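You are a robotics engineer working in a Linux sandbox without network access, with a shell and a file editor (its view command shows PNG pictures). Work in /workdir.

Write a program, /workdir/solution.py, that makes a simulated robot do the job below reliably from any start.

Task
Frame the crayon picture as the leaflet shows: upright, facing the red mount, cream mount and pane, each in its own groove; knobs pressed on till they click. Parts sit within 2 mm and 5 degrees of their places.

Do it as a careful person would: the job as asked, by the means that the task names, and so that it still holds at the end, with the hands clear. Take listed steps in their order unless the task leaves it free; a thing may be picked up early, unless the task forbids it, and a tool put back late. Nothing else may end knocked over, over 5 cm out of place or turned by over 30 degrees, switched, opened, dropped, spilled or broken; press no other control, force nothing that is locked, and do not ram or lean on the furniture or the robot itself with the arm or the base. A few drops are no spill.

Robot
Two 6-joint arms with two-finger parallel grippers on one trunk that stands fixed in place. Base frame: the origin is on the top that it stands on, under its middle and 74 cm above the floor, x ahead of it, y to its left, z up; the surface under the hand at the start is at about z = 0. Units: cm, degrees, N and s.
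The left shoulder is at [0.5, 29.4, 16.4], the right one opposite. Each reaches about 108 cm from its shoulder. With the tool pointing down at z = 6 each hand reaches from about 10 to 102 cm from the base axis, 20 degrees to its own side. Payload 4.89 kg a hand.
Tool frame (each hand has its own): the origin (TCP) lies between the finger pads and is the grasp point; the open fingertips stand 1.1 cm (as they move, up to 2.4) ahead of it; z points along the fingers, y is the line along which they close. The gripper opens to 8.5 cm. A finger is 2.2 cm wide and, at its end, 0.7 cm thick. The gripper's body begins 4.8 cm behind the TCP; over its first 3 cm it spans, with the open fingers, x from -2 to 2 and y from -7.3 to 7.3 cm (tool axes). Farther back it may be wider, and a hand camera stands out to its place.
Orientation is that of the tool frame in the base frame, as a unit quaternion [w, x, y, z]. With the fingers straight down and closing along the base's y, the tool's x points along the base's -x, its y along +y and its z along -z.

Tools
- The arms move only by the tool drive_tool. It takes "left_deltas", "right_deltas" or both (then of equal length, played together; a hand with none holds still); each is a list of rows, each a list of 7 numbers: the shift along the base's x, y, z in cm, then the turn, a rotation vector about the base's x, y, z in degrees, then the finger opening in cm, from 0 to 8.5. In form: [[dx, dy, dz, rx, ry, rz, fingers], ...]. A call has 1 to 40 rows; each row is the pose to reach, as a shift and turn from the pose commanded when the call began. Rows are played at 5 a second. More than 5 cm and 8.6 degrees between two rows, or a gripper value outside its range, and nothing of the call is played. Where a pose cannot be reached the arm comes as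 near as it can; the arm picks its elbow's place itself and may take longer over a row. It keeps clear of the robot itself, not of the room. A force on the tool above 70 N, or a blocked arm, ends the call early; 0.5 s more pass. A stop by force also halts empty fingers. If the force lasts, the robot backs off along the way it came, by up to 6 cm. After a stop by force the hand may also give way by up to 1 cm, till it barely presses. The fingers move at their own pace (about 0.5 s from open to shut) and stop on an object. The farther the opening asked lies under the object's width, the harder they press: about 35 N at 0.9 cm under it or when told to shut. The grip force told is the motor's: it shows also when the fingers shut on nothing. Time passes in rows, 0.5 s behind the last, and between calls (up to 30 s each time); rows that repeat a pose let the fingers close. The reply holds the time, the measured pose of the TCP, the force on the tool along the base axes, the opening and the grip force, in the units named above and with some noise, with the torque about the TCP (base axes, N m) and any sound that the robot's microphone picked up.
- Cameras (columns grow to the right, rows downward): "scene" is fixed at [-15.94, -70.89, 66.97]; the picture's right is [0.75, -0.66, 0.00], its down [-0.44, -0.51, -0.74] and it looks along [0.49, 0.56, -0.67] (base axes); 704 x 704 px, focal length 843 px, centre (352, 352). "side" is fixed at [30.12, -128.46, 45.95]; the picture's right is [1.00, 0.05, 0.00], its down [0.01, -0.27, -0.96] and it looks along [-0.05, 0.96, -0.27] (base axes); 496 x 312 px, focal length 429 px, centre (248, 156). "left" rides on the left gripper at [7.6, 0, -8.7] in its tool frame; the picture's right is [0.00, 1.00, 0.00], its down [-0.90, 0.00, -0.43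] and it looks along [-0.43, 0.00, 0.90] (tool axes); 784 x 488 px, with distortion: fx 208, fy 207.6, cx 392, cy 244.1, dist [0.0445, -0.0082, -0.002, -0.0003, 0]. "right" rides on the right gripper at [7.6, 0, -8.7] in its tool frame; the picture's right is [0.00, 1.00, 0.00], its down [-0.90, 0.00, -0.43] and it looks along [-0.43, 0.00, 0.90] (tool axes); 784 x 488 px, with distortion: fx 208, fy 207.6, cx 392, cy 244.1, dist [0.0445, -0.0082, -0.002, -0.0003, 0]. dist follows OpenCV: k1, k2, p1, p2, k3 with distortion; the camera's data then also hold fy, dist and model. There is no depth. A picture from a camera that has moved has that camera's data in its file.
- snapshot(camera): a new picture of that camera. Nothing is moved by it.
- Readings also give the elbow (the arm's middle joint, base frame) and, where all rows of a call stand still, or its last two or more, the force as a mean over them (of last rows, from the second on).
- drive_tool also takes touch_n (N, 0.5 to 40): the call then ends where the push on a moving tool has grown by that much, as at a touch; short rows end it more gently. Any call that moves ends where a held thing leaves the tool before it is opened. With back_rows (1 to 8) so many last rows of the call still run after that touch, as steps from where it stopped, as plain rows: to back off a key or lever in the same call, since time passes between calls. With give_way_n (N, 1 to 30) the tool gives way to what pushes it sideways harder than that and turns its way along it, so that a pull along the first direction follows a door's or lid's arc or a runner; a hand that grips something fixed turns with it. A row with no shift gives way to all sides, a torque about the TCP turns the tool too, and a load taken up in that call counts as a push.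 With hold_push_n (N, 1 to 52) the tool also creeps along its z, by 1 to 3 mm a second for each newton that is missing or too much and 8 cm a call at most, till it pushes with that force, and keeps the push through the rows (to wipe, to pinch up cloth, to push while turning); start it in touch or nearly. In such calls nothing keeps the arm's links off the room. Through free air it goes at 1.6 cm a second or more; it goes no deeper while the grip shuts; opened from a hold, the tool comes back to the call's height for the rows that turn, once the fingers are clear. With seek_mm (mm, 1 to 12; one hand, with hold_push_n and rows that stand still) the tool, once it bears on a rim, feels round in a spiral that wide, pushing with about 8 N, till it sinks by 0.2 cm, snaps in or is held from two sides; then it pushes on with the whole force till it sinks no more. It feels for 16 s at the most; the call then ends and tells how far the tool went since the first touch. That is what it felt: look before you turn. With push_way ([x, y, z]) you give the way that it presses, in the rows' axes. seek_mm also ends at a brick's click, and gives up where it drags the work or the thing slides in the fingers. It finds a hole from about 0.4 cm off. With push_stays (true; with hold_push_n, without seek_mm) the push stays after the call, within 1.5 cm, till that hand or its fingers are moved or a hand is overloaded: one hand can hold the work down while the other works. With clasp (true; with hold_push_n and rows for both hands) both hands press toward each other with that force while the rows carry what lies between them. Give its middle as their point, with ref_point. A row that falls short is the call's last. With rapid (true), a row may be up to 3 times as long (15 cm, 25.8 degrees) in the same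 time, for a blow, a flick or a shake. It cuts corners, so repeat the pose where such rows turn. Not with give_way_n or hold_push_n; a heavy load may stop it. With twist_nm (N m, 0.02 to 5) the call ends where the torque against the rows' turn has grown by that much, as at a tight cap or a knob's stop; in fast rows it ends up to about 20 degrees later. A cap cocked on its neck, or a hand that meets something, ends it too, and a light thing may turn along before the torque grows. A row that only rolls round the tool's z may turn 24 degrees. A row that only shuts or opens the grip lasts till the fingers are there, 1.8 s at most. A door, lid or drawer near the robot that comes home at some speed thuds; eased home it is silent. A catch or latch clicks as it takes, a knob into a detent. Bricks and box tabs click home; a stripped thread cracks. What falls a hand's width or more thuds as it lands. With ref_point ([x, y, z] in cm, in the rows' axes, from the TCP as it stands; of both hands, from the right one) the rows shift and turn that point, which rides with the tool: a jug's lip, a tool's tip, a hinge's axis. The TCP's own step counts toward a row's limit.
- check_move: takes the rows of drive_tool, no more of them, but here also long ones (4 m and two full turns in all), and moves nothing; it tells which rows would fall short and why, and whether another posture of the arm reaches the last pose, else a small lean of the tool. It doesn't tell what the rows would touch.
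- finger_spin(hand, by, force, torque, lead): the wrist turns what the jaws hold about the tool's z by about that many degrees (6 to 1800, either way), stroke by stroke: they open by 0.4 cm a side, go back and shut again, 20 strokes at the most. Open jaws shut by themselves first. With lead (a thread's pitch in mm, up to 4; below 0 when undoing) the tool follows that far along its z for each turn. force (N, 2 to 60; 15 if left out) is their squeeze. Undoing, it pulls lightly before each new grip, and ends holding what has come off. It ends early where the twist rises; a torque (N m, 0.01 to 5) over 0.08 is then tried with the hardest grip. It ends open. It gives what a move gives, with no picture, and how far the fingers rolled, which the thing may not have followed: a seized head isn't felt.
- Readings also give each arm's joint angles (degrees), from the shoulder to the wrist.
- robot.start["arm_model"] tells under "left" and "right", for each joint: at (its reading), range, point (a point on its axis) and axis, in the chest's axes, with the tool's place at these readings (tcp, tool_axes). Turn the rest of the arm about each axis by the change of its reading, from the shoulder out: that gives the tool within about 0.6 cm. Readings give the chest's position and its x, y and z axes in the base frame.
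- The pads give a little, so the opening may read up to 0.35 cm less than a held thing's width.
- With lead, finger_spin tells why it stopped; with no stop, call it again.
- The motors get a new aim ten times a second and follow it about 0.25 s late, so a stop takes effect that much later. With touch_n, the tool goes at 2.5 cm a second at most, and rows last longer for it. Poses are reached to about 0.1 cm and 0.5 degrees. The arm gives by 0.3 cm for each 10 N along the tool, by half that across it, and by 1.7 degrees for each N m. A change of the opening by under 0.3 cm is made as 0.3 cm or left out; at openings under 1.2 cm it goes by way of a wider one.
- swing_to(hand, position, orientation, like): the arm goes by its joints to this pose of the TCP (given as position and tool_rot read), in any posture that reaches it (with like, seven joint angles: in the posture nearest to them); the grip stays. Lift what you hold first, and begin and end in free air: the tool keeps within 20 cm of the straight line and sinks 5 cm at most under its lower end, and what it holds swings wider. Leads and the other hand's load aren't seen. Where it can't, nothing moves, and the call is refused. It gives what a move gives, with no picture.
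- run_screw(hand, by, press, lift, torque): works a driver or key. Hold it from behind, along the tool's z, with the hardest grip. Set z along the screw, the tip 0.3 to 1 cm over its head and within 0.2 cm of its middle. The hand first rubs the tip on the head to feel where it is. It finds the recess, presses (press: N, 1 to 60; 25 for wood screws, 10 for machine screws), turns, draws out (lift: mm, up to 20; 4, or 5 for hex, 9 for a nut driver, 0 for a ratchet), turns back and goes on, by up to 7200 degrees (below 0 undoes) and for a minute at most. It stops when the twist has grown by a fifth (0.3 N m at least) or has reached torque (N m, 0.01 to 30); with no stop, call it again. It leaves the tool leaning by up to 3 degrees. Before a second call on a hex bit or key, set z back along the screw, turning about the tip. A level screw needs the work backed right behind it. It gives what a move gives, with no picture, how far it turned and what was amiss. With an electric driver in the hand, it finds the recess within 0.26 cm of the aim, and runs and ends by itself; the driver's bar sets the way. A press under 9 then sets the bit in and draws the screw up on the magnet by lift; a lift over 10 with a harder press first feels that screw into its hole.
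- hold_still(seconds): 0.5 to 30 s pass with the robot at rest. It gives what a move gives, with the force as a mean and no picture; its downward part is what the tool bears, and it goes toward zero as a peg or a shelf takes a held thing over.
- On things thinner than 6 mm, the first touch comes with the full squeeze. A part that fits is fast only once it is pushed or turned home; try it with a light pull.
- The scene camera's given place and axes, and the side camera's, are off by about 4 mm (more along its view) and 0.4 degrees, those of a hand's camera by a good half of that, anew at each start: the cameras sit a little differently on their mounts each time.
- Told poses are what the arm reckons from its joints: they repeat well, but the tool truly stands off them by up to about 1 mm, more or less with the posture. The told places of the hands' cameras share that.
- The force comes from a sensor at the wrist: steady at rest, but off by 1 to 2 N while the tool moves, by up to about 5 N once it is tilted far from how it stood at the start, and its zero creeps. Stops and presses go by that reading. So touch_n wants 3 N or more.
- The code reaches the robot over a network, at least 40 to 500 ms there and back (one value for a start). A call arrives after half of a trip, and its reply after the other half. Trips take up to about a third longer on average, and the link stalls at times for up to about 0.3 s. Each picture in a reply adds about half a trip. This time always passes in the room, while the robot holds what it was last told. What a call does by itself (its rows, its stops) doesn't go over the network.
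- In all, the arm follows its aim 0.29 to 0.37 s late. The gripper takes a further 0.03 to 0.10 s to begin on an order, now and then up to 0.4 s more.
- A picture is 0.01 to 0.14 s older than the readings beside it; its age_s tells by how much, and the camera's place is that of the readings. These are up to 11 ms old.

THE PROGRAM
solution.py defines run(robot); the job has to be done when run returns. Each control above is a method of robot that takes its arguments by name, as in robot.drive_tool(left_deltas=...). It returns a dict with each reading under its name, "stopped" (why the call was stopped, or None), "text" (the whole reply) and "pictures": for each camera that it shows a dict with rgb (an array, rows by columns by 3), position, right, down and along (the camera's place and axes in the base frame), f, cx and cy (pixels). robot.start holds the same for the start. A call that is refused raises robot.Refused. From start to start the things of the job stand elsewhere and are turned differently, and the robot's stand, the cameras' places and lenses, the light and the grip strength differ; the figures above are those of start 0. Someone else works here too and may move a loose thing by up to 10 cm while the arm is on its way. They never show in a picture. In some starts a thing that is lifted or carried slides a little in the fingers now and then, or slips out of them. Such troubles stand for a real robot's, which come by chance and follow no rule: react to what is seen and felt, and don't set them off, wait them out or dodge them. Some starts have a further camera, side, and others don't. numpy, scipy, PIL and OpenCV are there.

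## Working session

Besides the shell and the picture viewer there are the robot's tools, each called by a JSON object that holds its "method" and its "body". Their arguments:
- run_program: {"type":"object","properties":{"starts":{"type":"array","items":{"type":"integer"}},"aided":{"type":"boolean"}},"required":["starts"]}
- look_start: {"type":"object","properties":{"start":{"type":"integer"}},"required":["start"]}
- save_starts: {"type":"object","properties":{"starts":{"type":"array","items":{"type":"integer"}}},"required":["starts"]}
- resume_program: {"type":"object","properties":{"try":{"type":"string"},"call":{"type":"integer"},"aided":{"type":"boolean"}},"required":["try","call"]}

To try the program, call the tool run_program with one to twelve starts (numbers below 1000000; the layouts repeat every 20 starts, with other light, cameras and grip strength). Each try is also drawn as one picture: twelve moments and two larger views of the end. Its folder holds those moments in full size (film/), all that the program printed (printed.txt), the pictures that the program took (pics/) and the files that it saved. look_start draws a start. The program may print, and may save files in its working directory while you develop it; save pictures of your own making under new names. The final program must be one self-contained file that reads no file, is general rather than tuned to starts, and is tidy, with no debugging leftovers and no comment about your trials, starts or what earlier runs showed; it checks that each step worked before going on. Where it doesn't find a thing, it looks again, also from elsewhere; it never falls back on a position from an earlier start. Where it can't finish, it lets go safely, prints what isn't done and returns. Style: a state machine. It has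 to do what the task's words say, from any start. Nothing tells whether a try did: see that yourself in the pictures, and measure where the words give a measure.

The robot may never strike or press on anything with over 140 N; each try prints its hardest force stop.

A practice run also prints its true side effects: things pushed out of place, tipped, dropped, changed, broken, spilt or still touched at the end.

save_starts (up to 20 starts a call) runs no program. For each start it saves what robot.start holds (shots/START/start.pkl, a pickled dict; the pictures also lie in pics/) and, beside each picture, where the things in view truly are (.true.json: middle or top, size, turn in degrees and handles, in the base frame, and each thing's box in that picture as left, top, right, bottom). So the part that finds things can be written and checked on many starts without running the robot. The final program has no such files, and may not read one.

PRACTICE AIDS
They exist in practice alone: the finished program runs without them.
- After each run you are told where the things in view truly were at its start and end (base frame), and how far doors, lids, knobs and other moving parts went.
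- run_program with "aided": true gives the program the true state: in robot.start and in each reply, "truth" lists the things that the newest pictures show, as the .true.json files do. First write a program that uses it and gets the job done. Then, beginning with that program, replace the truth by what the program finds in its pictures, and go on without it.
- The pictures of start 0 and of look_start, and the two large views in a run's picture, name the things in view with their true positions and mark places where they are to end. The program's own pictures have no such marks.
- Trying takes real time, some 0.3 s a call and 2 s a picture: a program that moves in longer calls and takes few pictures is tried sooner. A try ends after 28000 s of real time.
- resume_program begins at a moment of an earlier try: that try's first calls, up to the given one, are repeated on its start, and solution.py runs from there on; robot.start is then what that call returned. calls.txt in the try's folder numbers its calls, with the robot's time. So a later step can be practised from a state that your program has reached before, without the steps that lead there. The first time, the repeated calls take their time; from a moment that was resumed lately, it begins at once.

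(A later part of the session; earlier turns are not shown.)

```bash
cd /workdir && cat src/i_job.py
```

```text
# --------------------------------------------------------------------------
# The job
# --------------------------------------------------------------------------

FOOT_SIGMA, FOOT_SPREAD = (0.3, 0.3, 0.08, 0.05, 0.05, 0.7), (0.7, 0.7, 0, 0, 0, 2)
SEATED_SIGMA = (0.05, 0.05, 0.03, 0.15, 0.15, 0.5)
CRADLED = {"post": ((0.2, 0.2, 0.05, 0.3, 0.3, 2), (0.5, 0.5, 0, 0, 0, 5)),
           "rail": ((0.3, 0.2, 0.05, 0, 0.1, 1), (0.8, 0.5, 0, 0, 0, 3)),
           "knob": ((0.3, 0.3, 0.03, 0, 0, 0), (0.8, 0.8, 0, 0, 0, 0)),
           **dict.fromkeys(SHEETS, ((0.1, 0.1, 0.03, 2, 0, 0.7), (0, 0.3, 0, 4, 0, 1.5)))}
SHOWINGS = [(x, y, z, yaw) for z in (36, 42) for x, y in ((38, 6), (32, 12), (44, 10)) for yaw in (90, -90, 45)]
EMPTY = 0.07  # the widest that fingers read when they are shut on nothing
MOST_ATTEMPTS = 14

State = Enum("State", "SURVEY CALIBRATE IDENTIFY PLAN APPROACH GRASP CARRY ALIGN INSERT RELEASE PRESS VERIFY INSPECT "
                      "RECOVER SEARCH EXAMINE SET_DOWN HAND_OVER SLIDE SCOOP RETIRE DONE")


class Job:
    """The state machine: each state is a method that returns the next state."""

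    def __init__(self, robot):
        self.rig = Rig(robot)
        self.scout = Scout(self.rig)
        self.frame = self.planner = self.part = self.hand = self.move = self.origin = self.trouble = None
        self.spin, self.width, self.clicks, self.attempts = 0, 0.0, 0, 0
        self.ready, self.faults = False, []

    def run(self):
        state = State.SURVEY
        while state is not State.DONE:
            try:
                state = getattr(self, state.name.lower())()
            except (Trouble, self.rig.robot.Refused) as trouble:
                print(f"{state.name.lower()}: {trouble}")
                state, self.trouble, self.attempts = State.RECOVER, trouble, self.attempts + 1
            if self.attempts >= MOST_ATTEMPTS and state is not State.DONE:
                state = State.RETIRE

    # The part in hand

    def handling(self):
        return HANDLING[self.part.name]

    def seat(self):
        return self.frame.foot.pose @ self.frame.seat(self.spin)

    def tool_over_seat(self, height):
        """The tool's pose that has the held part at a height over its seat."""
        return shift(z=height) @ self.seat() @ inverse(self.part.pose)

    def height(self):
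        return self.rig.tool(self.hand)[2, 3] - self.tool_over_seat(0)[2, 3]

    def shut_on(self, hand, width):
        """Shut the fingers on something of that width, and open them again if they find anything else."""
        rig, opening = self.rig, self.rig.grips[hand]
        rig.set_grip(hand, max(width + 0.5, 1.2))
        rig.set_grip(hand, 0)
        if not self.holds(hand, width):
            rig.set_grip(hand, opening)
            rig.back_off(hand, 4, touch_n=15)
            raise Trouble(f"the fingers did not get the {self.part.name}")

    def take(self, pose, width):
        """Take the part, which is at a pose in the room."""
        self.origin, pose = pose, inverse(self.rig.tool(self.hand)) @ pose
        self.shut_on(self.hand, width)
        self.part.pose, self.part.parent, self.width = pose, self.hand, width
        self.part.pose = between_pads(self.part)

    def holds(self, hand, width):
        return max(width - 0.45, EMPTY) < self.rig.opening(hand) < width + 0.25

    def check_hold(self):
        if not self.holds(self.hand, self.width):
            raise Trouble(f"the {self.part.name} has slipped from the fingers")

    def let_go(self, opening):
        self.part.pose, self.part.parent = self.part.world(self.rig.tools()), None
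        self.rig.set_grip(self.hand, opening)

    def lift_clear(self):
        """Lift the held part straight up till it is free of everything."""
        rig, hand = self.rig, self.hand
        load = place_spheres(self.part.world(rig.tools()), self.part.shape.spheres())
        load = with_sag(load, rig.posture(hand).pads)
        height = next((h for h in np.arange(2, 18, 0.5) if rig.room(load + (0, 0, h, 0)) > 0), 18)
        if rig.lift(hand, 2.0, 0.4, touch_n=15) or rig.lift(hand, height - 2):
            raise Trouble(f"the {self.part.name} did not come along")
        self.check_hold()

    def both_views(self):
        views = [self.rig.look(hand) for hand in (self.hand, OTHER[self.hand])]
        views[1].offset.expect(2 * POSTURE_ERROR)
        return views

    # Finding everything

    def survey(self):
        self.scout.survey()
        self.frame = Frame(self.rig.things[0])
        self.planner = Planner(self.rig, self.frame)
        return State.CALIBRATE

    def calibrate(self):
        for hand in HANDS[::-1]:
            self.scout.calibrate(hand, self.frame.foot)
        return State.IDENTIFY

    def identify(self):
        self.rig.park("right")
        self.scout.name_sheets([thing for thing in self.rig.things if thing.name in SHEETS])
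        self.ready, self.attempts = True, 0
        return State.PLAN

    # Taking a part

    def plan(self):
        """Choose the next part, and how to get hold of it."""
        name = self.frame.wanted()
        if name is None:
            return State.INSPECT
        parts = [thing for thing in self.rig.things if thing.name == name and thing not in self.frame.parts]
        parts = [part for part in parts if part.parent is None] or parts
        self.part, self.clicks = parts[0], self.rig.clicks
        if move := self.planner.pick(parts):
            self.move, self.hand, self.part = move, move.hand, move.part
            return State.APPROACH
        if name in SHEETS and (move := self.planner.scoop(self.part, self.part.world())):
            self.move, self.hand = move, move.hand
            return State.SCOOP
        if name in SHEETS and (move := self.planner.slide(self.part)):
            self.move, self.hand = move, move[0]
            return State.SLIDE
        raise Trouble(f"there is no clear grasp for the {name}")

    def approach(self):
        """Come down around the part, looking at it on the way."""
        rig, hand, part, grasp = self.rig, self.hand, self.part, self.move.grasp
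        seats = [self.frame.foot.pose @ self.frame.seat(spin) for spin in self.handling().spins[:2]]
        rig.park(OTHER[hand], [rig.posture(hand, pose @ grasp.pose) for pose in [part.world()] + seats])
        backs = [shift(z=-back) for back in np.arange(3, 14, 0.5)]
        back = next((back for back in backs if rig.clearance(hand, part.world() @ grasp.pose @ back, self.move.opening) > 0.6),
                    backs[-1])
        rig.reach(hand, [part.world() @ grasp.pose @ back], self.move.opening)
        views = [rig.look(hand)]
        sigma, spread = CRADLED[part.name] if part.parent else (telling(part, FREE_SIGMA / 4), None)
        if part.parent:
            self.scout.track(part.parent, views, 0.5 * LEVEL + TURNED, LEVEL + 2 * TURNED, least=0.55)
        self.scout.track(part, views, sigma, spread, least=0.3)
        rig.straight(hand, part.world() @ grasp.pose @ back)
        touched = rig.straight(hand, part.world() @ grasp.pose, 0.5, touch_n=5)
        if touched and not within(rig.tool(hand), part.world() @ grasp.pose, 0.4, 3):
            raise Trouble(f"the fingers met something at the {part.name}")
        if touched:
            rig.back_off(hand, 0.15)
            return State.GRASP
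        views[0].offset.expect(POSTURE_ERROR / 3)
        views.append(rig.look(hand))
        part.expect(sigma)
        refine([part], views, rig.things)
        if support(part, views, rig.things) < 0.25:
            raise Lost(part)
        rig.settle(hand, part.world() @ grasp.pose)
        return State.GRASP

    def grasp(self):
        known = self.part.parent or self.part.name != "picture"
        self.take(self.part.world(), self.move.grasp.width)
        self.lift_clear()
        return State.CARRY if self.move.direct and known else State.EXAMINE

    # Putting it in

    def carry(self):
        """Bring the part over its seat, and the other hand's camera beside it."""
        rig, hand, handling = self.rig, self.hand, self.handling()
        fitting = self.planner.fitting(hand, self.part, Grasp(inverse(self.part.pose), self.width, 0))
        if not fitting:
            self.attempts += 1
            return State.HAND_OVER if handling is SHEET else State.SET_DOWN
        self.spin = fitting[1]
        postures = [rig.posture(hand, self.tool_over_seat(height), self.width + 2.4)
                    for height in np.linspace(0, handling.hover + 3, 4)]
        rig.reach(hand, [self.tool_over_seat(handling.hover)])
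        self.check_hold()
        self.scout.glance(OTHER[hand])
        points = {"post": grid(0, 0, (1.6, 10)), "rail": grid((-10.6, 10.6), 0, (0, 5)),
                  "knob": grid(0, 0, (0, 5))}.get(self.part.name, grid((-9, 9), 0, (12, 20)))
        ways = grid((-0.8, 0.8), (-0.6, 0.6), 0.6) if handling is KNOB else grid(0, (-1, 1), 0.7)
        keep_off = np.vstack([rig.others(OTHER[hand])] + [np.vstack([p.spheres, p.pads]) for p in postures])
        vantages = rig.vantages(OTHER[hand], carry(self.seat(), points), ways @ self.seat()[:3, :3].T, 20, keep_off)
        if not rig.travel_to_any(OTHER[hand], vantages):
            rig.park(OTHER[hand], postures)
        return State.ALIGN

    def measure(self):
        """Fit the frame and the held part to a picture of each camera."""
        foot, views = self.frame.foot, self.both_views()
        self.scout.track(foot, views, FOOT_SIGMA, FOOT_SPREAD)
        self.scout.track_held(self.part, views)
        near = [thing for thing in self.frame.parts if thing.name not in SHEETS]
        for thing in near:
            thing.expect(SEATED_SIGMA)
        refine([foot, self.part] + near, views, self.rig.things)

    def align(self):
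        """Steer the part onto the line of its seat, and down that line to just short of its opening."""
        rig, hand, part, handling = self.rig, self.hand, self.part, self.handling()
        for _ in range(4):
            self.check_hold()
            self.measure()
            goal = self.tool_over_seat(handling.hover)
            if within(rig.tool(hand) @ part.pose, goal @ part.pose, 0.4, 1.2):
                break
            if not self.planner.fitting(hand, part, Grasp(inverse(part.pose), self.width, 0)):
                return State.CARRY
            if rig.straight(hand, goal, 0.5, touch_n=6):
                raise Trouble(f"the {part.name} touched something over its seat")
        rig.settle(hand, goal, part.pose[:3, 3])
        if rig.lower(hand, self.height() - handling.entry - 0.4, 0.25, 3):
            raise Trouble(f"the {part.name} touched something on its way down")
        rig.settle(hand, self.tool_over_seat(handling.entry + 0.4), part.pose[:3, 3])
        return State.INSERT

    def insert(self):
        rig, hand, handling = self.rig, self.hand, self.handling()
        lowest = self.planner.release_height(self.tool_over_seat(0), self.width, self.part)
        lowest = handling.slack if lowest is None else lowest
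        touched = rig.lower(hand, self.height() - handling.entry + 0.8, 0.08, handling.push)
        self.check_hold()
        if touched and handling is not SHEET and self.height() > handling.entry - 0.5:
            rig.drive(hand, [rig.tool(hand)] * 3, hold_push_n=handling.push, seek_mm=3, push_way=[0, 0, -1])
            touched = False
        if not touched and self.height() > lowest + 0.6:
            touched = rig.lower(hand, self.height() - lowest - 0.3, 0.3, handling.push)
        if not touched:
            rig.lower(hand, self.height() - (lowest or -0.3 - 0.045 * handling.push), 0.08, handling.push)
        self.check_hold()
        if self.height() > lowest + 0.6:
            raise Trouble(f"the {self.part.name} did not go in")
        return State.RELEASE

    def release(self):
        rig, hand, part = self.rig, self.hand, self.part
        if self.height() > 1:
            self.scout.track(self.frame.foot, [rig.look(OTHER[hand])], FOOT_SIGMA, None)
        self.let_go(self.width + RELEASE_OPENING)
        part.pose, part.parent = self.frame.seat(self.spin), self.frame.foot
        pads = place_spheres(rig.tool(hand), pad_spheres(self.width))
        rig.lift(hand, carry(part.world(), part.shape.corners)[:, 2].max() - pads[:, 2].min() + 3.5)
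        return State.PRESS if part.name == "knob" else State.VERIFY

    def press(self):
        """Press a knob on with the shut fingertips till it clicks."""
        rig, hand = self.rig, self.hand
        over, yaw = carry(self.part.world(), (0, 0, KNOB_TOP + 3)), split_pose(rig.tool(hand))[5]
        goals = [hand_pose(over, yaw + spin, lean) @ shift(z=-fingertip(0))
                 for lean in both_ways(0, 6, 12) for spin in both_ways(*range(0, 181, 30))]
        goals = (goal for goal in goals if self.planner.spare(hand, [goal, shift(z=-3) @ goal], 0, self.part) >= 0)
        rig.reach(hand, goals, 0)
        if not rig.lower(hand, 3.8, 0.2, 5):
            raise Lost(self.part)
        for force in (32, 42, 50):
            rig.drive(hand, [rig.tool(hand)] * 7, hold_push_n=force, push_way=[0, 0, -1])
            if rig.clicks > self.clicks:
                break
        else:
            self.faults.append("no click was heard from a knob")
        rig.lift(hand, 6)
        return State.VERIFY

    def verify(self):
        part, views = self.part, self.both_views()
        self.scout.track(self.frame.foot, views, FOOT_SIGMA, FOOT_SPREAD)
        self.scout.track_seated(part, views)
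        if not self.frame.fits(part):
            raise Trouble(f"the {part.name} is not in its place")
        return self.accept()

    def accept(self):
        part, foot = self.part, self.frame.foot
        part.pose, part.parent, part.pivot = inverse(foot.pose) @ part.world(), foot, np.eye(4)
        self.frame.parts.append(part)
        self.part, self.origin, self.attempts = None, None, 0
        return State.PLAN

    # After trouble

    def free_hands(self):
        """Draw the empty hands up out of the work."""
        rig = self.rig
        for hand in HANDS:
            if not rig.load(hand) and rig.tool(hand)[2, 3] < 30 and rig.room(rig.posture(hand).pads) < 2.5:
                rig.back_off(hand, 4, touch_n=15)
                rig.lift(hand, 6, 0.5, touch_n=15)

    def recover(self):
        """Get the hands free of the work, and see whether one of them still has the part."""
        rig, part = self.rig, self.part
        held = part and part.parent in HANDS
        if held:
            rig.set_grip(self.hand, 0)
            self.width = rig.opening(self.hand)
            held = self.width > EMPTY and not rig.lift(self.hand, 1.5, 0.3, touch_n=20)
            if held:
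                self.lift_clear()
            else:
                self.let_go(self.width + RELEASE_OPENING)
        self.free_hands()
        if not self.ready:
            return State.SURVEY
        if held and isinstance(self.trouble, Lost) and self.trouble.thing is not part:
            self.scout.relocate(self.scout.overview())
        if held and self.attempts % 5 == 4 and part.name not in SHEETS:
            return State.SET_DOWN
        return State.EXAMINE if held else State.SEARCH

    def search(self):
        """Look over the whole table again, and for the part that is due."""
        frame, part = self.frame, self.part
        views = self.scout.overview()
        self.scout.relocate(views)
        if part is None:
            return State.PLAN
        seats = [frame.foot.pose @ frame.seat(spin) for spin in self.handling().spins[:2]]
        self.scout.find(part, views, seats + [part.world() if self.origin is None else self.origin])
        if part.name == "knob" and np.all(np.abs(frame.misfit(part)) < (0.4, 0.4, 1.5, 20, 20, 1)):
            part.pose, part.parent = frame.seat(0), frame.foot
            self.hand = "left" if part.world()[1, 3] > 0 else "right"
            self.rig.park(OTHER[self.hand])
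            return State.PRESS
        return self.accept() if frame.fits(part) else State.PLAN

    def examine(self):
        """Hold the part up to the other hand's camera, to see how it sits in the fingers."""
        rig, hand, part = self.rig, self.hand, self.part
        rig.park(OTHER[hand])
        goals = [hand_pose((x, SIDE[hand] * y, z), SIDE[hand] * yaw) for x, y, z, yaw in SHOWINGS]
        rig.reach(hand, goals[self.attempts % 3:])
        tool, views = rig.tool(hand), [rig.look(hand)]
        points = np.vstack([carry(tool @ part.pose, part.shape.corners), tool[:3, 3]])
        for side in (1, -1):
            views += self.scout.look_at(OTHER[hand], points, [side * tool[:3, 1] - (0, 0.5 * SIDE[hand], 0)], 20)
        self.check_hold()
        self.scout.track_held(part, views, wide=True)
        if part.name == "picture":
            part.pose = max(flips(part), key=lambda pose: sky(Thing("picture", pose, hand), views))
        elif part.name in SHEETS + ("rail",):
            part.pose = min(flips(part), key=lambda pose: pose[2, 2])
        return State.CARRY

    def set_down(self):
        """Put the part on the table as upright as it goes, to take it anew."""
        rig, hand = self.rig, self.hand
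        rig.park(OTHER[hand])
        goals = itertools.islice(self.planner.restings(hand, self.part, self.width), 20)
        rig.reach(hand, (shift(z=4) @ goal for goal in goals))
        rig.lower(hand, 6, 0.15, 4)
        self.let_go(self.width + 1.0)
        rig.back_off(hand, 6)
        self.attempts += 1
        return State.SEARCH

    def hand_over(self):
        """Give a sheet to the other hand, which takes it by its top edge."""
        rig, giver, taker, part = self.rig, self.hand, OTHER[self.hand], self.part
        for giving, grasp in itertools.islice(self.planner.meetings(giver, part), 6):
            rig.park(taker, [rig.posture(giver, giving)])
            if rig.travel(giver, giving) and rig.travel(taker, giving @ part.pose @ grasp.pose @ shift(z=-9), 2.6):
                break
        else:
            raise Trouble(f"the hands cannot meet for the {part.name}")
        self.check_hold()
        views = self.both_views()
        self.scout.track_held(part, views)
        pose = views[1].tool(giver) @ part.pose
        goal = pose @ grasp.pose @ inverse(views[1].offset.pose)
        if rig.straight(taker, goal @ shift(z=-5)) or rig.straight(taker, goal, 0.5, touch_n=4):
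            rig.back_off(taker, 6)
            raise Trouble(f"the {taker} hand met the {part.name} too soon")
        self.shut_on(taker, grasp.width)
        rig.set_grip(giver, 2.6)
        self.hand, part.parent, part.pose = taker, taker, inverse(grasp.pose)
        rig.back_off(giver, 8)
        rig.park(giver)
        return State.CARRY

    def slide(self):
        """Slide a flat sheet under the fingertips till it stands out over an edge."""
        rig, (hand, press, way) = self.rig, self.move
        rig.park(OTHER[hand], [rig.posture(hand, press)])
        rig.reach(hand, [shift(z=rise) @ press for rise in (2, 6, 12)], SLIDE_OPENING)
        if not rig.straight(hand, shift(z=-0.6) @ press, 0.2, touch_n=4) or not within(rig.tool(hand), press, 0.5, 3):
            raise Lost(self.part)
        shares = np.r_[np.zeros(4), np.linspace(0, 1, int(np.linalg.norm(way) / 0.4) + 2)]
        stopped = rig.drive(hand, [shift(*way * share) @ rig.tool(hand) for share in shares], hold_push_n=5)
        self.part.pose = shift(*(rig.tool(hand) - press)[:2, 3]) @ self.part.world()
        self.part.parent, self.attempts = None, self.attempts + 1
        rig.lift(hand, 8)
        if stopped:
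            raise Trouble(f"the {self.part.name} did not slide")
        return State.SEARCH

    def scoop(self):
        """Slip a finger under the sheet's edge, raise it till it stands steep, and take it."""
        rig, hand, scoop = self.rig, self.hand, self.move
        rig.park(OTHER[hand], [rig.posture(hand, scoop.entry())])
        rig.reach(hand, [scoop.entry(back) for back in (4, 6, 9)], SCOOP_OPENING)
        rig.straight(hand, scoop.entry(3.5))
        touched = rig.straight(hand, scoop.entry(), 0.3, touch_n=4)
        if touched and not within(rig.tool(hand), scoop.entry(), 0.4, 3):
            raise Trouble(f"the fingers met something at the {self.part.name}")
        angles, tools = zip(*scoop.arc(30))
        if rig.drive(hand, tools) or rig.straight(hand, scoop.tool(angles[-1], 0, 3.0), 0.4, touch_n=4):
            raise Trouble(f"the {self.part.name} did not rise")
        rig.straight(hand, scoop.tool(angles[-1], 0, 3.0, SCOOP_OPENING / 2 - 0.1))
        self.take(scoop.hinged(angles[-1]) @ inverse(scoop.edge) @ self.part.world(), 0.2)
        self.lift_clear()
        return State.EXAMINE

    # The end

    def inspect(self):
        """Look at the finished frame from several sides, and note what is not in its place."""
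        frame, scout = self.frame, self.scout
        for hand in HANDS:
            self.rig.park(hand)
        views = scout.look_around(carry(frame.foot.pose, grid((-11, 11), 0, (2, 18.5))), 22, 3)
        scout.track(frame.foot, views, FOOT_SIGMA, FOOT_SPREAD)
        for index, part in enumerate(frame.parts):
            part.pivot = part.shape.centre
            if scout.fit(part, views, telling(part, SEAT_SIGMA)) < 0.3 or not frame.fits(part, index):
                self.faults.append(f"the {part.name} is not seen in its place")
        return State.RETIRE

    def retire(self):
        """Put down what a hand still has, draw the hands clear and tell what is not done."""
        rig, placed = self.rig, len(self.frame.parts) if self.frame else 0
        for step in (self.unload, self.free_hands, *(lambda hand=hand: rig.park(hand) for hand in HANDS)):
            try:
                step()
            except (Trouble, rig.robot.Refused) as trouble:
                self.faults.append(str(trouble))
        self.faults += [f"the {name} is not put in" for name in ORDER[placed:]]
        print("Not done: " + "; ".join(self.faults) if self.faults else "The picture is framed.")
        return State.DONE

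    def unload(self):
        if self.part and self.part.parent in HANDS:
            try:
                self.lift_clear()
                self.set_down()
            finally:
                if self.part.parent in HANDS:
                    self.rig.lower(self.hand, 45, 0.4, 4)
                    self.let_go(self.width + RELEASE_OPENING)


def run(robot):
    Job(robot).run()
```

```bash
cd /workdir && cat src/g_scout.py
```

```text
# --------------------------------------------------------------------------
# Keeping track of the things
# --------------------------------------------------------------------------

LEVEL = np.array([1, 1, 0, 0, 0, 0.0])
TURNED = np.array([0, 0, 0, 0, 0, 1.0])
POSTURE_ERROR = np.array([0.08, 0.08, 0.08, 0.1, 0.1, 0.1])
FREE_SIGMA, FREE_STRIDE = np.array([0.4, 0.4, 0.4, 4, 4, 4]), np.array([1, 1, 1, 6, 6, 6.0])
PADS, SLIDES = shift(z=1.4), np.array([1, 0, 1, 0, 1, 0])
HELD_SIGMA = np.array([0.25, 0.03, 0.2, 0.4, 1.2, 0.4])
SEAT_SIGMA = np.array([0.1, 0.08, 0.08, 0.4, 0.3, 0.7])
OVERVIEWS = (((42, 32, 38, 0), (38, 8, 38, 0)), ((36, 24, 42, 0), (46, 14, 36, -40)),
             ((48, 34, 44, 25), (32, 4, 42, 0)))


class Lost(Trouble):
    """A thing is not where it was last seen."""

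    def __init__(self, thing):
        super().__init__(f"the {thing.name} is not where it was")
        self.thing = thing


def face_points(heights, half=6.0):
    return grid(np.linspace(-half, half, 9), 0, heights)


def sky(picture, views):
    """How much sky the picture has where it should; a face that is not seen counts as neither way."""
    views = [view for view in views if inverse(view.seen(picture))[1, 3] > 4]
    share = colour_share("sky", picture, face_points((9.5, 10.2, 10.9)), views, [])
    return 0.2 if share is None else share


def flips(part):
    """The part's pose, and the three that fill the same box the other ways round."""
    return [part.pose @ about(part.shape.centre, turn(*axis)) for axis in np.vstack([np.zeros(3), 180 * np.eye(3)])]


def between_pads(part):
    """The nearest pose in the tool frame in which a held part lies square between the pads."""
    across = part.pose[:3, np.abs(part.pose[1, :3]).argmax()]
    square = Rotation.align_vectors([(0, 1, 0)], [across * np.sign(across[1])])[0].as_matrix()
    pose = about(PADS, rigid(rotation=square)) @ part.pose
    return shift(y=-(pose @ part.shape.centre)[1, 3]) @ pose


def telling(part, sigma):
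    """Six amounts without the turns, if the part is too round to show them."""
    return np.array(sigma, float) * (1, 1, 1, *[part.name != "knob"] * 3)


def alike(first, second):
    return first.name == second.name or first.name in SHEETS and second.name in SHEETS


def pinched(shape, pose, opening):
    """Whether a shape with that pose in the tool frame lies against both pads."""
    tip = fingertip(opening)
    pads = [grid((-1, 0, 1), side * opening / 2, tip - np.arange(0.2, 3.5, 0.5)) for side in (-1, 1)]
    return all(box_gap(np.c_[pad, np.full(len(pad), 0.25)], pose, shape.bulk) < 0 for pad in pads)


class Scout:
    """Looks for the things with the hands' cameras."""

    def __init__(self, rig):
        self.rig, self.rounds, self.slots = rig, 0, []

    def overview(self):
        """Pictures of the whole table, from other places each time."""
        rig, views = self.rig, []
        for hand in HANDS:
            if not rig.things:
                rig.lift(hand, max(38 - rig.tool(hand)[2, 3], 0), 4)
            rig.park(hand)
        for hand in HANDS:
            for x, y, z, yaw in OVERVIEWS[self.rounds % len(OVERVIEWS)]:
                rig.travel(hand, hand_pose((x, SIDE[hand] * y, z), SIDE[hand] * yaw))
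                views.append(rig.look(hand))
                views[-1].offset.expect(POSTURE_ERROR)
            rig.park(hand)
        self.rounds += 1
        return views

    def look_at(self, hand, points, facings, distance):
        """A list with a picture of the points from about one of the facings, if the hand can get there."""
        if not self.rig.travel_to_any(hand, self.rig.vantages(hand, points, facings, distance)):
            return []
        view = self.rig.look(hand)
        view.offset.expect(POSTURE_ERROR)
        return [view]

    def fit(self, thing, views, sigma, spread=None):
        """Fit a thing where it was or, if clearly better, within spread; returns a score from 0 to 1."""
        things, starts, fits = self.rig.things, [thing.pose], []
        if spread is not None:
            search(thing, views, things, spread)
            starts.append(thing.pose)
        for start, bonus in zip(starts, (0.04, 0)):
            thing.pose = start
            thing.expect(sigma)
            fits.append((refine([thing], views, things)[0] + bonus, thing.pose, start))
        _, thing.pose, thing.guess = max(fits, key=lambda fit: fit[0])
        return refine([thing], views, things, (0.8,))[0] * min(2 * looks_right(thing, views, things), 1)

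    def fit_best(self, thing, starts, views, sigma, spread=None):
        """Fit a thing from each of several starts, of which the first is the likeliest; returns the best score."""
        fits = []
        for index, thing.pose in enumerate(starts):
            fits.append((self.fit(thing, views, sigma, spread) + 0.03 * (index == 0), thing.pose))
        score, thing.pose = max(fits, key=lambda fit: fit[0])
        thing.expect(sigma)
        return score

    def best_along(self, thing, poses, views, count):
        """Of a row of poses, those at which the thing's edges are best shown."""
        rates = np.array([support(thing, views, self.rig.things) for thing.pose in poses])
        peaks = np.flatnonzero(rates == ndimage.maximum_filter1d(rates, 7))
        return [poses[index] for index in peaks[np.argsort(-rates[peaks])][:count]]

    def track(self, thing, views, sigma, spread, least=0.4):
        """Bring a thing's pose up to date."""
        before = thing.pose
        if self.fit(thing, views, sigma, spread) < least:
            thing.pose = before
            raise Lost(thing)

    def track_seated(self, part, views):
        """Fit a part where it was put in or, if clearly better, higher up."""
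        seat, part.pivot = part.pose, part.shape.centre
        seated = self.fit(part, views, telling(part, SEAT_SIGMA)) + 0.12, part.pose
        starts = self.best_along(part, [shift(z=rise) @ seat for rise in np.arange(0.3, 6, 0.15)], views, 2)
        raised = self.fit_best(part, starts, views, telling(part, 2 * SEAT_SIGMA)), part.pose
        score, part.pose = max(seated, raised, key=lambda fit: fit[0])
        if score < 0.5:
            part.pose = seat
            raise Lost(part)

    def glance(self, hand):
        """Check that the foot and the boards stand where they did, as far as a camera shows them."""
        view, things = self.rig.look(hand), self.rig.things
        for thing in things:
            if thing.name in ("foot", "board") and Trace(view, thing, things, 6).weight.sum() > 30:
                before = thing.pose
                score, thing.pose = self.fit(thing, [view], LEVEL + TURNED, LEVEL + 2 * TURNED), before
                if score < 0.45:
                    raise Lost(thing)

    def sightings(self, name, top, yaws, count, rest=np.eye(4)):
        """Things of one shape anywhere on the table, as pairs of a score and the thing, best first."""
        found = [Thing(name, pose) for pose in top.candidates(SHAPES[name], rest, yaws, count)]
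        scores = [self.fit(thing, top.views, LEVEL + 3 * TURNED, LEVEL + 4 * TURNED) for thing in found]
        return sorted(((s, t) for s, t in zip(scores, found) if s > 0.42), key=lambda pair: -pair[0])

    def survey(self):
        """Find the foot, the leaflet and the two boards with what they bear."""
        self.rig.things = []
        top = TopView(self.overview())
        found = {name: self.sightings(name, top, np.arange(*span, 3), count) for name, span, count in
                 (("foot", (0, 180), 3), ("leaflet", (-45, 46), 2), ("board", (0, 180), 6))}
        for name, sightings in found.items():
            if not sightings:
                raise Trouble(f"no {name} is to be seen")
        boards = [(score, Thing("board", board.pose @ turn(z=yaw))) for score, board in found["board"] for yaw in (0, 180)]

        def cradled(board):
            return [Thing(name, pose, board) for name, pose in CRADLES]

        def slotted(board):
            return [Thing("pane", pose, board) for pose in SLOTS]

        def parts_score(score, board):
            return score * np.mean([looks_right(part, top.views, []) for part in cradled(board)])

        def sheets_score(score, board):
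            for sheet in (sheets := slotted(board)):
                sheet.expect((0.2, 0.1, 0, 3, 0, 0))
            return score * np.mean(refine(sheets, top.views, []))

        parts_board = max(boards, key=lambda pair: parts_score(*pair))[1]
        boards = [pair for pair in boards if np.linalg.norm(gap(pair[1].pose, parts_board.pose)[:3]) > 22]
        if not boards:
            raise Trouble("only one board is to be seen")
        sheet_board = max(boards, key=lambda pair: sheets_score(*pair))[1]
        self.rig.things = [found["foot"][0][1], found["leaflet"][0][1], parts_board, sheet_board,
                           *cradled(parts_board), *slotted(sheet_board)]
        self.slots = [Thing("slot", pose, sheet_board) for pose in SLOTS]

    def calibrate(self, hand, foot):
        """Find how a camera sits on its hand, from pictures of the foot at several turns and heights."""
        rig, views = self.rig, []
        rig.park(OTHER[hand], [rig.posture(hand, hand_pose(foot.pose[:3, 3] + (0, 0, 20), 0))])
        for yaw, height in ((80, 22), (0, 12), (-90, 24), (-160, 14)):
            goals = [hand_pose((*foot.pose[:2, 3], height + rise), SIDE[hand] * yaw) @ shift(x=-4)
                     for rise in (0, 4, 8, 13)]
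            if rig.travel_to_any(hand, goals):
                views.append(rig.look(hand))
        if len(views) < 3:
            raise Trouble("the foot cannot be looked at from enough sides")
        for view in views:
            view.offset.expect(POSTURE_ERROR / 2)
        mount = rig.mounts[hand]
        mount.pose = CAMERA_MOUNT
        mount.expect((0.3, 0.3, 0.3, 0.4, 0.4, 0.4))
        fitted = [thing for thing in rig.things if thing.name in ("foot", "board")]
        for thing in fitted:
            thing.expect((0.5, 0.5, 0.03, 0, 0, 1))
        refine(fitted, views, rig.things, (4, 3, 2, 1.2, 0.8))
        mount.expect(np.zeros(6))
        if min(support(foot, [view], rig.things) for view in views) < 0.4:
            raise Lost(foot)

    def name_sheets(self, sheets):
        """Tell the four sheets apart by their looks, and give each the picture's facing."""
        rig, board, views = self.rig, sheets[0].parent, []
        hand = "left" if board.pose[1, 3] > 0 else "right"
        corners = carry(board.pose, grid((-8.5, 8.5), (-10.5, 8.1), 12))
        for side in (1, -1):
            views += self.look_at(hand, corners, [board.pose[:3, :3] @ (0, side, 1.1)], 24)
        if not views:
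            raise Trouble("the sheets cannot be looked at")
        self.track(board, views, 0.5 * LEVEL + TURNED, LEVEL + 2 * TURNED)
        for sheet in sheets:
            self.track(sheet, views, (0.2, 0.1, 0.04, 2, 0, 0.5), (0.3, 0.2, 0, 5, 0, 0), least=0.25)

        def share(colour, sheet, points):
            return colour_share(colour, sheet, points, views, []) or 0.0

        def drawing(sheet, yaw):
            return sky(Thing("picture", sheet.world() @ turn(z=yaw)), views)

        def framed(sheet):
            window = Thing("cream mount", sheet.pose, board)
            window.shape = Shape(window.shape.lines)
            return support(window, views, [])

        scores = [(1 - share("wood", s, face_points((3, 4.5, 6))) + max(drawing(s, 0), drawing(s, 180)) - framed(s),
                   3 * share("red", s, face_points(11.4)), 2 * framed(s), 0) for s in sheets]
        names = max(itertools.permutations(range(4)), key=lambda order: sum(s[i] for s, i in zip(scores, order)))
        picture = sheets[names.index(0)]
        facing = 0 if drawing(picture, 0) > drawing(picture, 180) else 180
        for sheet, index in zip(sheets, names):
            sheet.name, sheet.shape, sheet.pose = SHEETS[index], SHAPES[SHEETS[index]], sheet.pose @ turn(z=facing)

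    def relocate(self, views):
        """Find the foot, the boards and the leaflet again, wherever they have been moved."""
        top = TopView(views)
        for thing in self.rig.things:
            if thing.name in ("foot", "board", "leaflet"):
                before, yaws = thing.pose, yaw_of(thing.pose) + np.arange(-60, 61, 3)
                starts = [pose for pose in top.candidates(thing.shape, np.eye(4), yaws, 6) if within(before, pose, 18, 90)]
                if self.fit_best(thing, [before] + starts, views, LEVEL + 3 * TURNED, LEVEL + 4 * TURNED) < 0.35:
                    thing.pose = before
                    raise Lost(thing)

    def look_around(self, points, distance, count):
        """Slanting pictures of some points from several sides."""
        centre = np.mean(points, axis=0)
        hand = "left" if centre[1] > 0 else "right"
        views, bearings = [], np.radians(50 * self.rounds + np.arange(count) * 360 / count)
        for bearing in bearings:
            views += self.look_at(hand, points, [(np.cos(bearing), np.sin(bearing), 1.2)], distance)
        return views

    def find(self, part, views, likely):
        """Find a part however it lies; likely lists poses where it may well be."""
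        shape, known = part.shape, [thing for thing in self.rig.things if thing is not part] + self.slots
        near = carry(part.world() @ shape.centre, (0, 0, 0)) * (1, 1, 0)
        views = views + self.look_around(near + grid((-7, 7), (-7, 7), 4), 27, 3)
        poses = np.concatenate([likely, resting_poses(shape, near, 150000)])
        guesses = hunt(shape, [Evidence(view, known) for view in views], poses, shape.centre, FREE_STRIDE, 5)
        before = part.world()
        part.parent, part.pivot = None, shape.centre
        fits = [(self.fit_best(part, [guess], views, FREE_SIGMA), part.pose) for guess in guesses + likely]
        twins = [thing.world() @ thing.shape.centre for thing in known if alike(thing, part)]

        def own(pose):
            return all(np.linalg.norm((pose @ shape.centre - twin)[:3, 3]) > 0.45 for twin in twins)

        for _, part.pose in sorted((fit for fit in fits if own(fit[1])), key=lambda fit: -fit[0])[:2]:
            if self.look_closely(part, known) > 0.5 and own(part.pose):
                return
        part.pose = before
        raise Lost(part)

    def look_closely(self, part, known):
        """Fit a part in all six ways to close pictures, and tell which way round it is; returns the score."""
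        shape = part.shape
        views = self.look_around(carry(part.pose, shape.corners), 11 + 0.6 * np.ptp(shape.corners, axis=0).max(), 3)
        if len(views) < 2:
            return 0.0
        if part.name == "knob":
            centre = rigid(carry(part.pose @ shape.centre, (0, 0, 0)))
            turns = [turn(), turn(x=180)] + [turn(z=yaw) @ turn(x=90) for yaw in range(0, 360, 30)]
            return self.fit_best(part, [centre @ way @ inverse(shape.centre) for way in turns], views,
                                 (0.3, 0.3, 0.3, 8, 8, 0), (0.5, 0.5, 0.5, 0, 0, 0))
        steps = np.random.default_rng(5).normal(0, 1, (6000, 6)) * FREE_STRIDE
        guesses = hunt(shape, [Evidence(view, known) for view in views], part.pose @ about(shape.centre, nudges(steps)),
                       shape.centre, FREE_STRIDE / 2, 3)
        self.fit_best(part, [part.pose] + guesses, views, FREE_SIGMA, FREE_STRIDE * 0.6)
        if part.name == "post":
            return self.fit_best(part, flips(part), views, FREE_SIGMA, (0.3, 0.3, 3, 0, 0, 0))
        if part.name == "picture":
            part.pose = max(flips(part), key=lambda pose: sky(Thing("picture", pose), views))
        else:
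            part.pose = max(flips(part), key=lambda pose: pose[2, 2])
        return self.fit(part, views, FREE_SIGMA)

    def track_held(self, part, views, wide=False):
        """Bring a held part's pose up to date: it may have slid or turned between the pads."""
        things, tool, opening = self.rig.things, views[0].tools[part.parent], views[0].openings[part.parent]
        before = part.pose = between_pads(part)
        part.pivot = inverse(before) @ PADS
        sigma = telling(part, HELD_SIGMA)
        if part.name == "post" and opening < 1.2:
            sigma[[1, 5]] = 0.3, 4

        def held(poses):
            return [pose for pose in poses if pinched(part.shape, pose, opening)]

        def fit(starts):
            return self.fit_best(part, starts, views, sigma, 2 * sigma * SLIDES) * len(held([part.pose]))

        slides = [shift(*tool[2, :3] * (-depth, 0, -depth)) @ before for depth in np.arange(0, 6, 0.12)]
        score = fit(self.best_along(part, held(slides) or [before], views, 2))
        if score < 0.55 and part.name != "knob" or wide:
            spread = (2, 0, 2, 0, 25, 0) if wide else (1, 0, 1.5, 0, 8, 0)
            guesses = tool @ before @ about(part.pivot, nudges(np.random.default_rng(6).normal(0, spread, (6000, 6))))
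            evidence = [Evidence(view, [thing for thing in things if thing is not part]) for view in views]
            guesses = inverse(tool) @ hunt(part.shape, evidence, guesses, part.pivot, FREE_STRIDE * SLIDES / 2, 3)
            score = fit([part.pose] + held(guesses))
        if score < 0.42:
            part.pose = before
            raise Lost(part)
```

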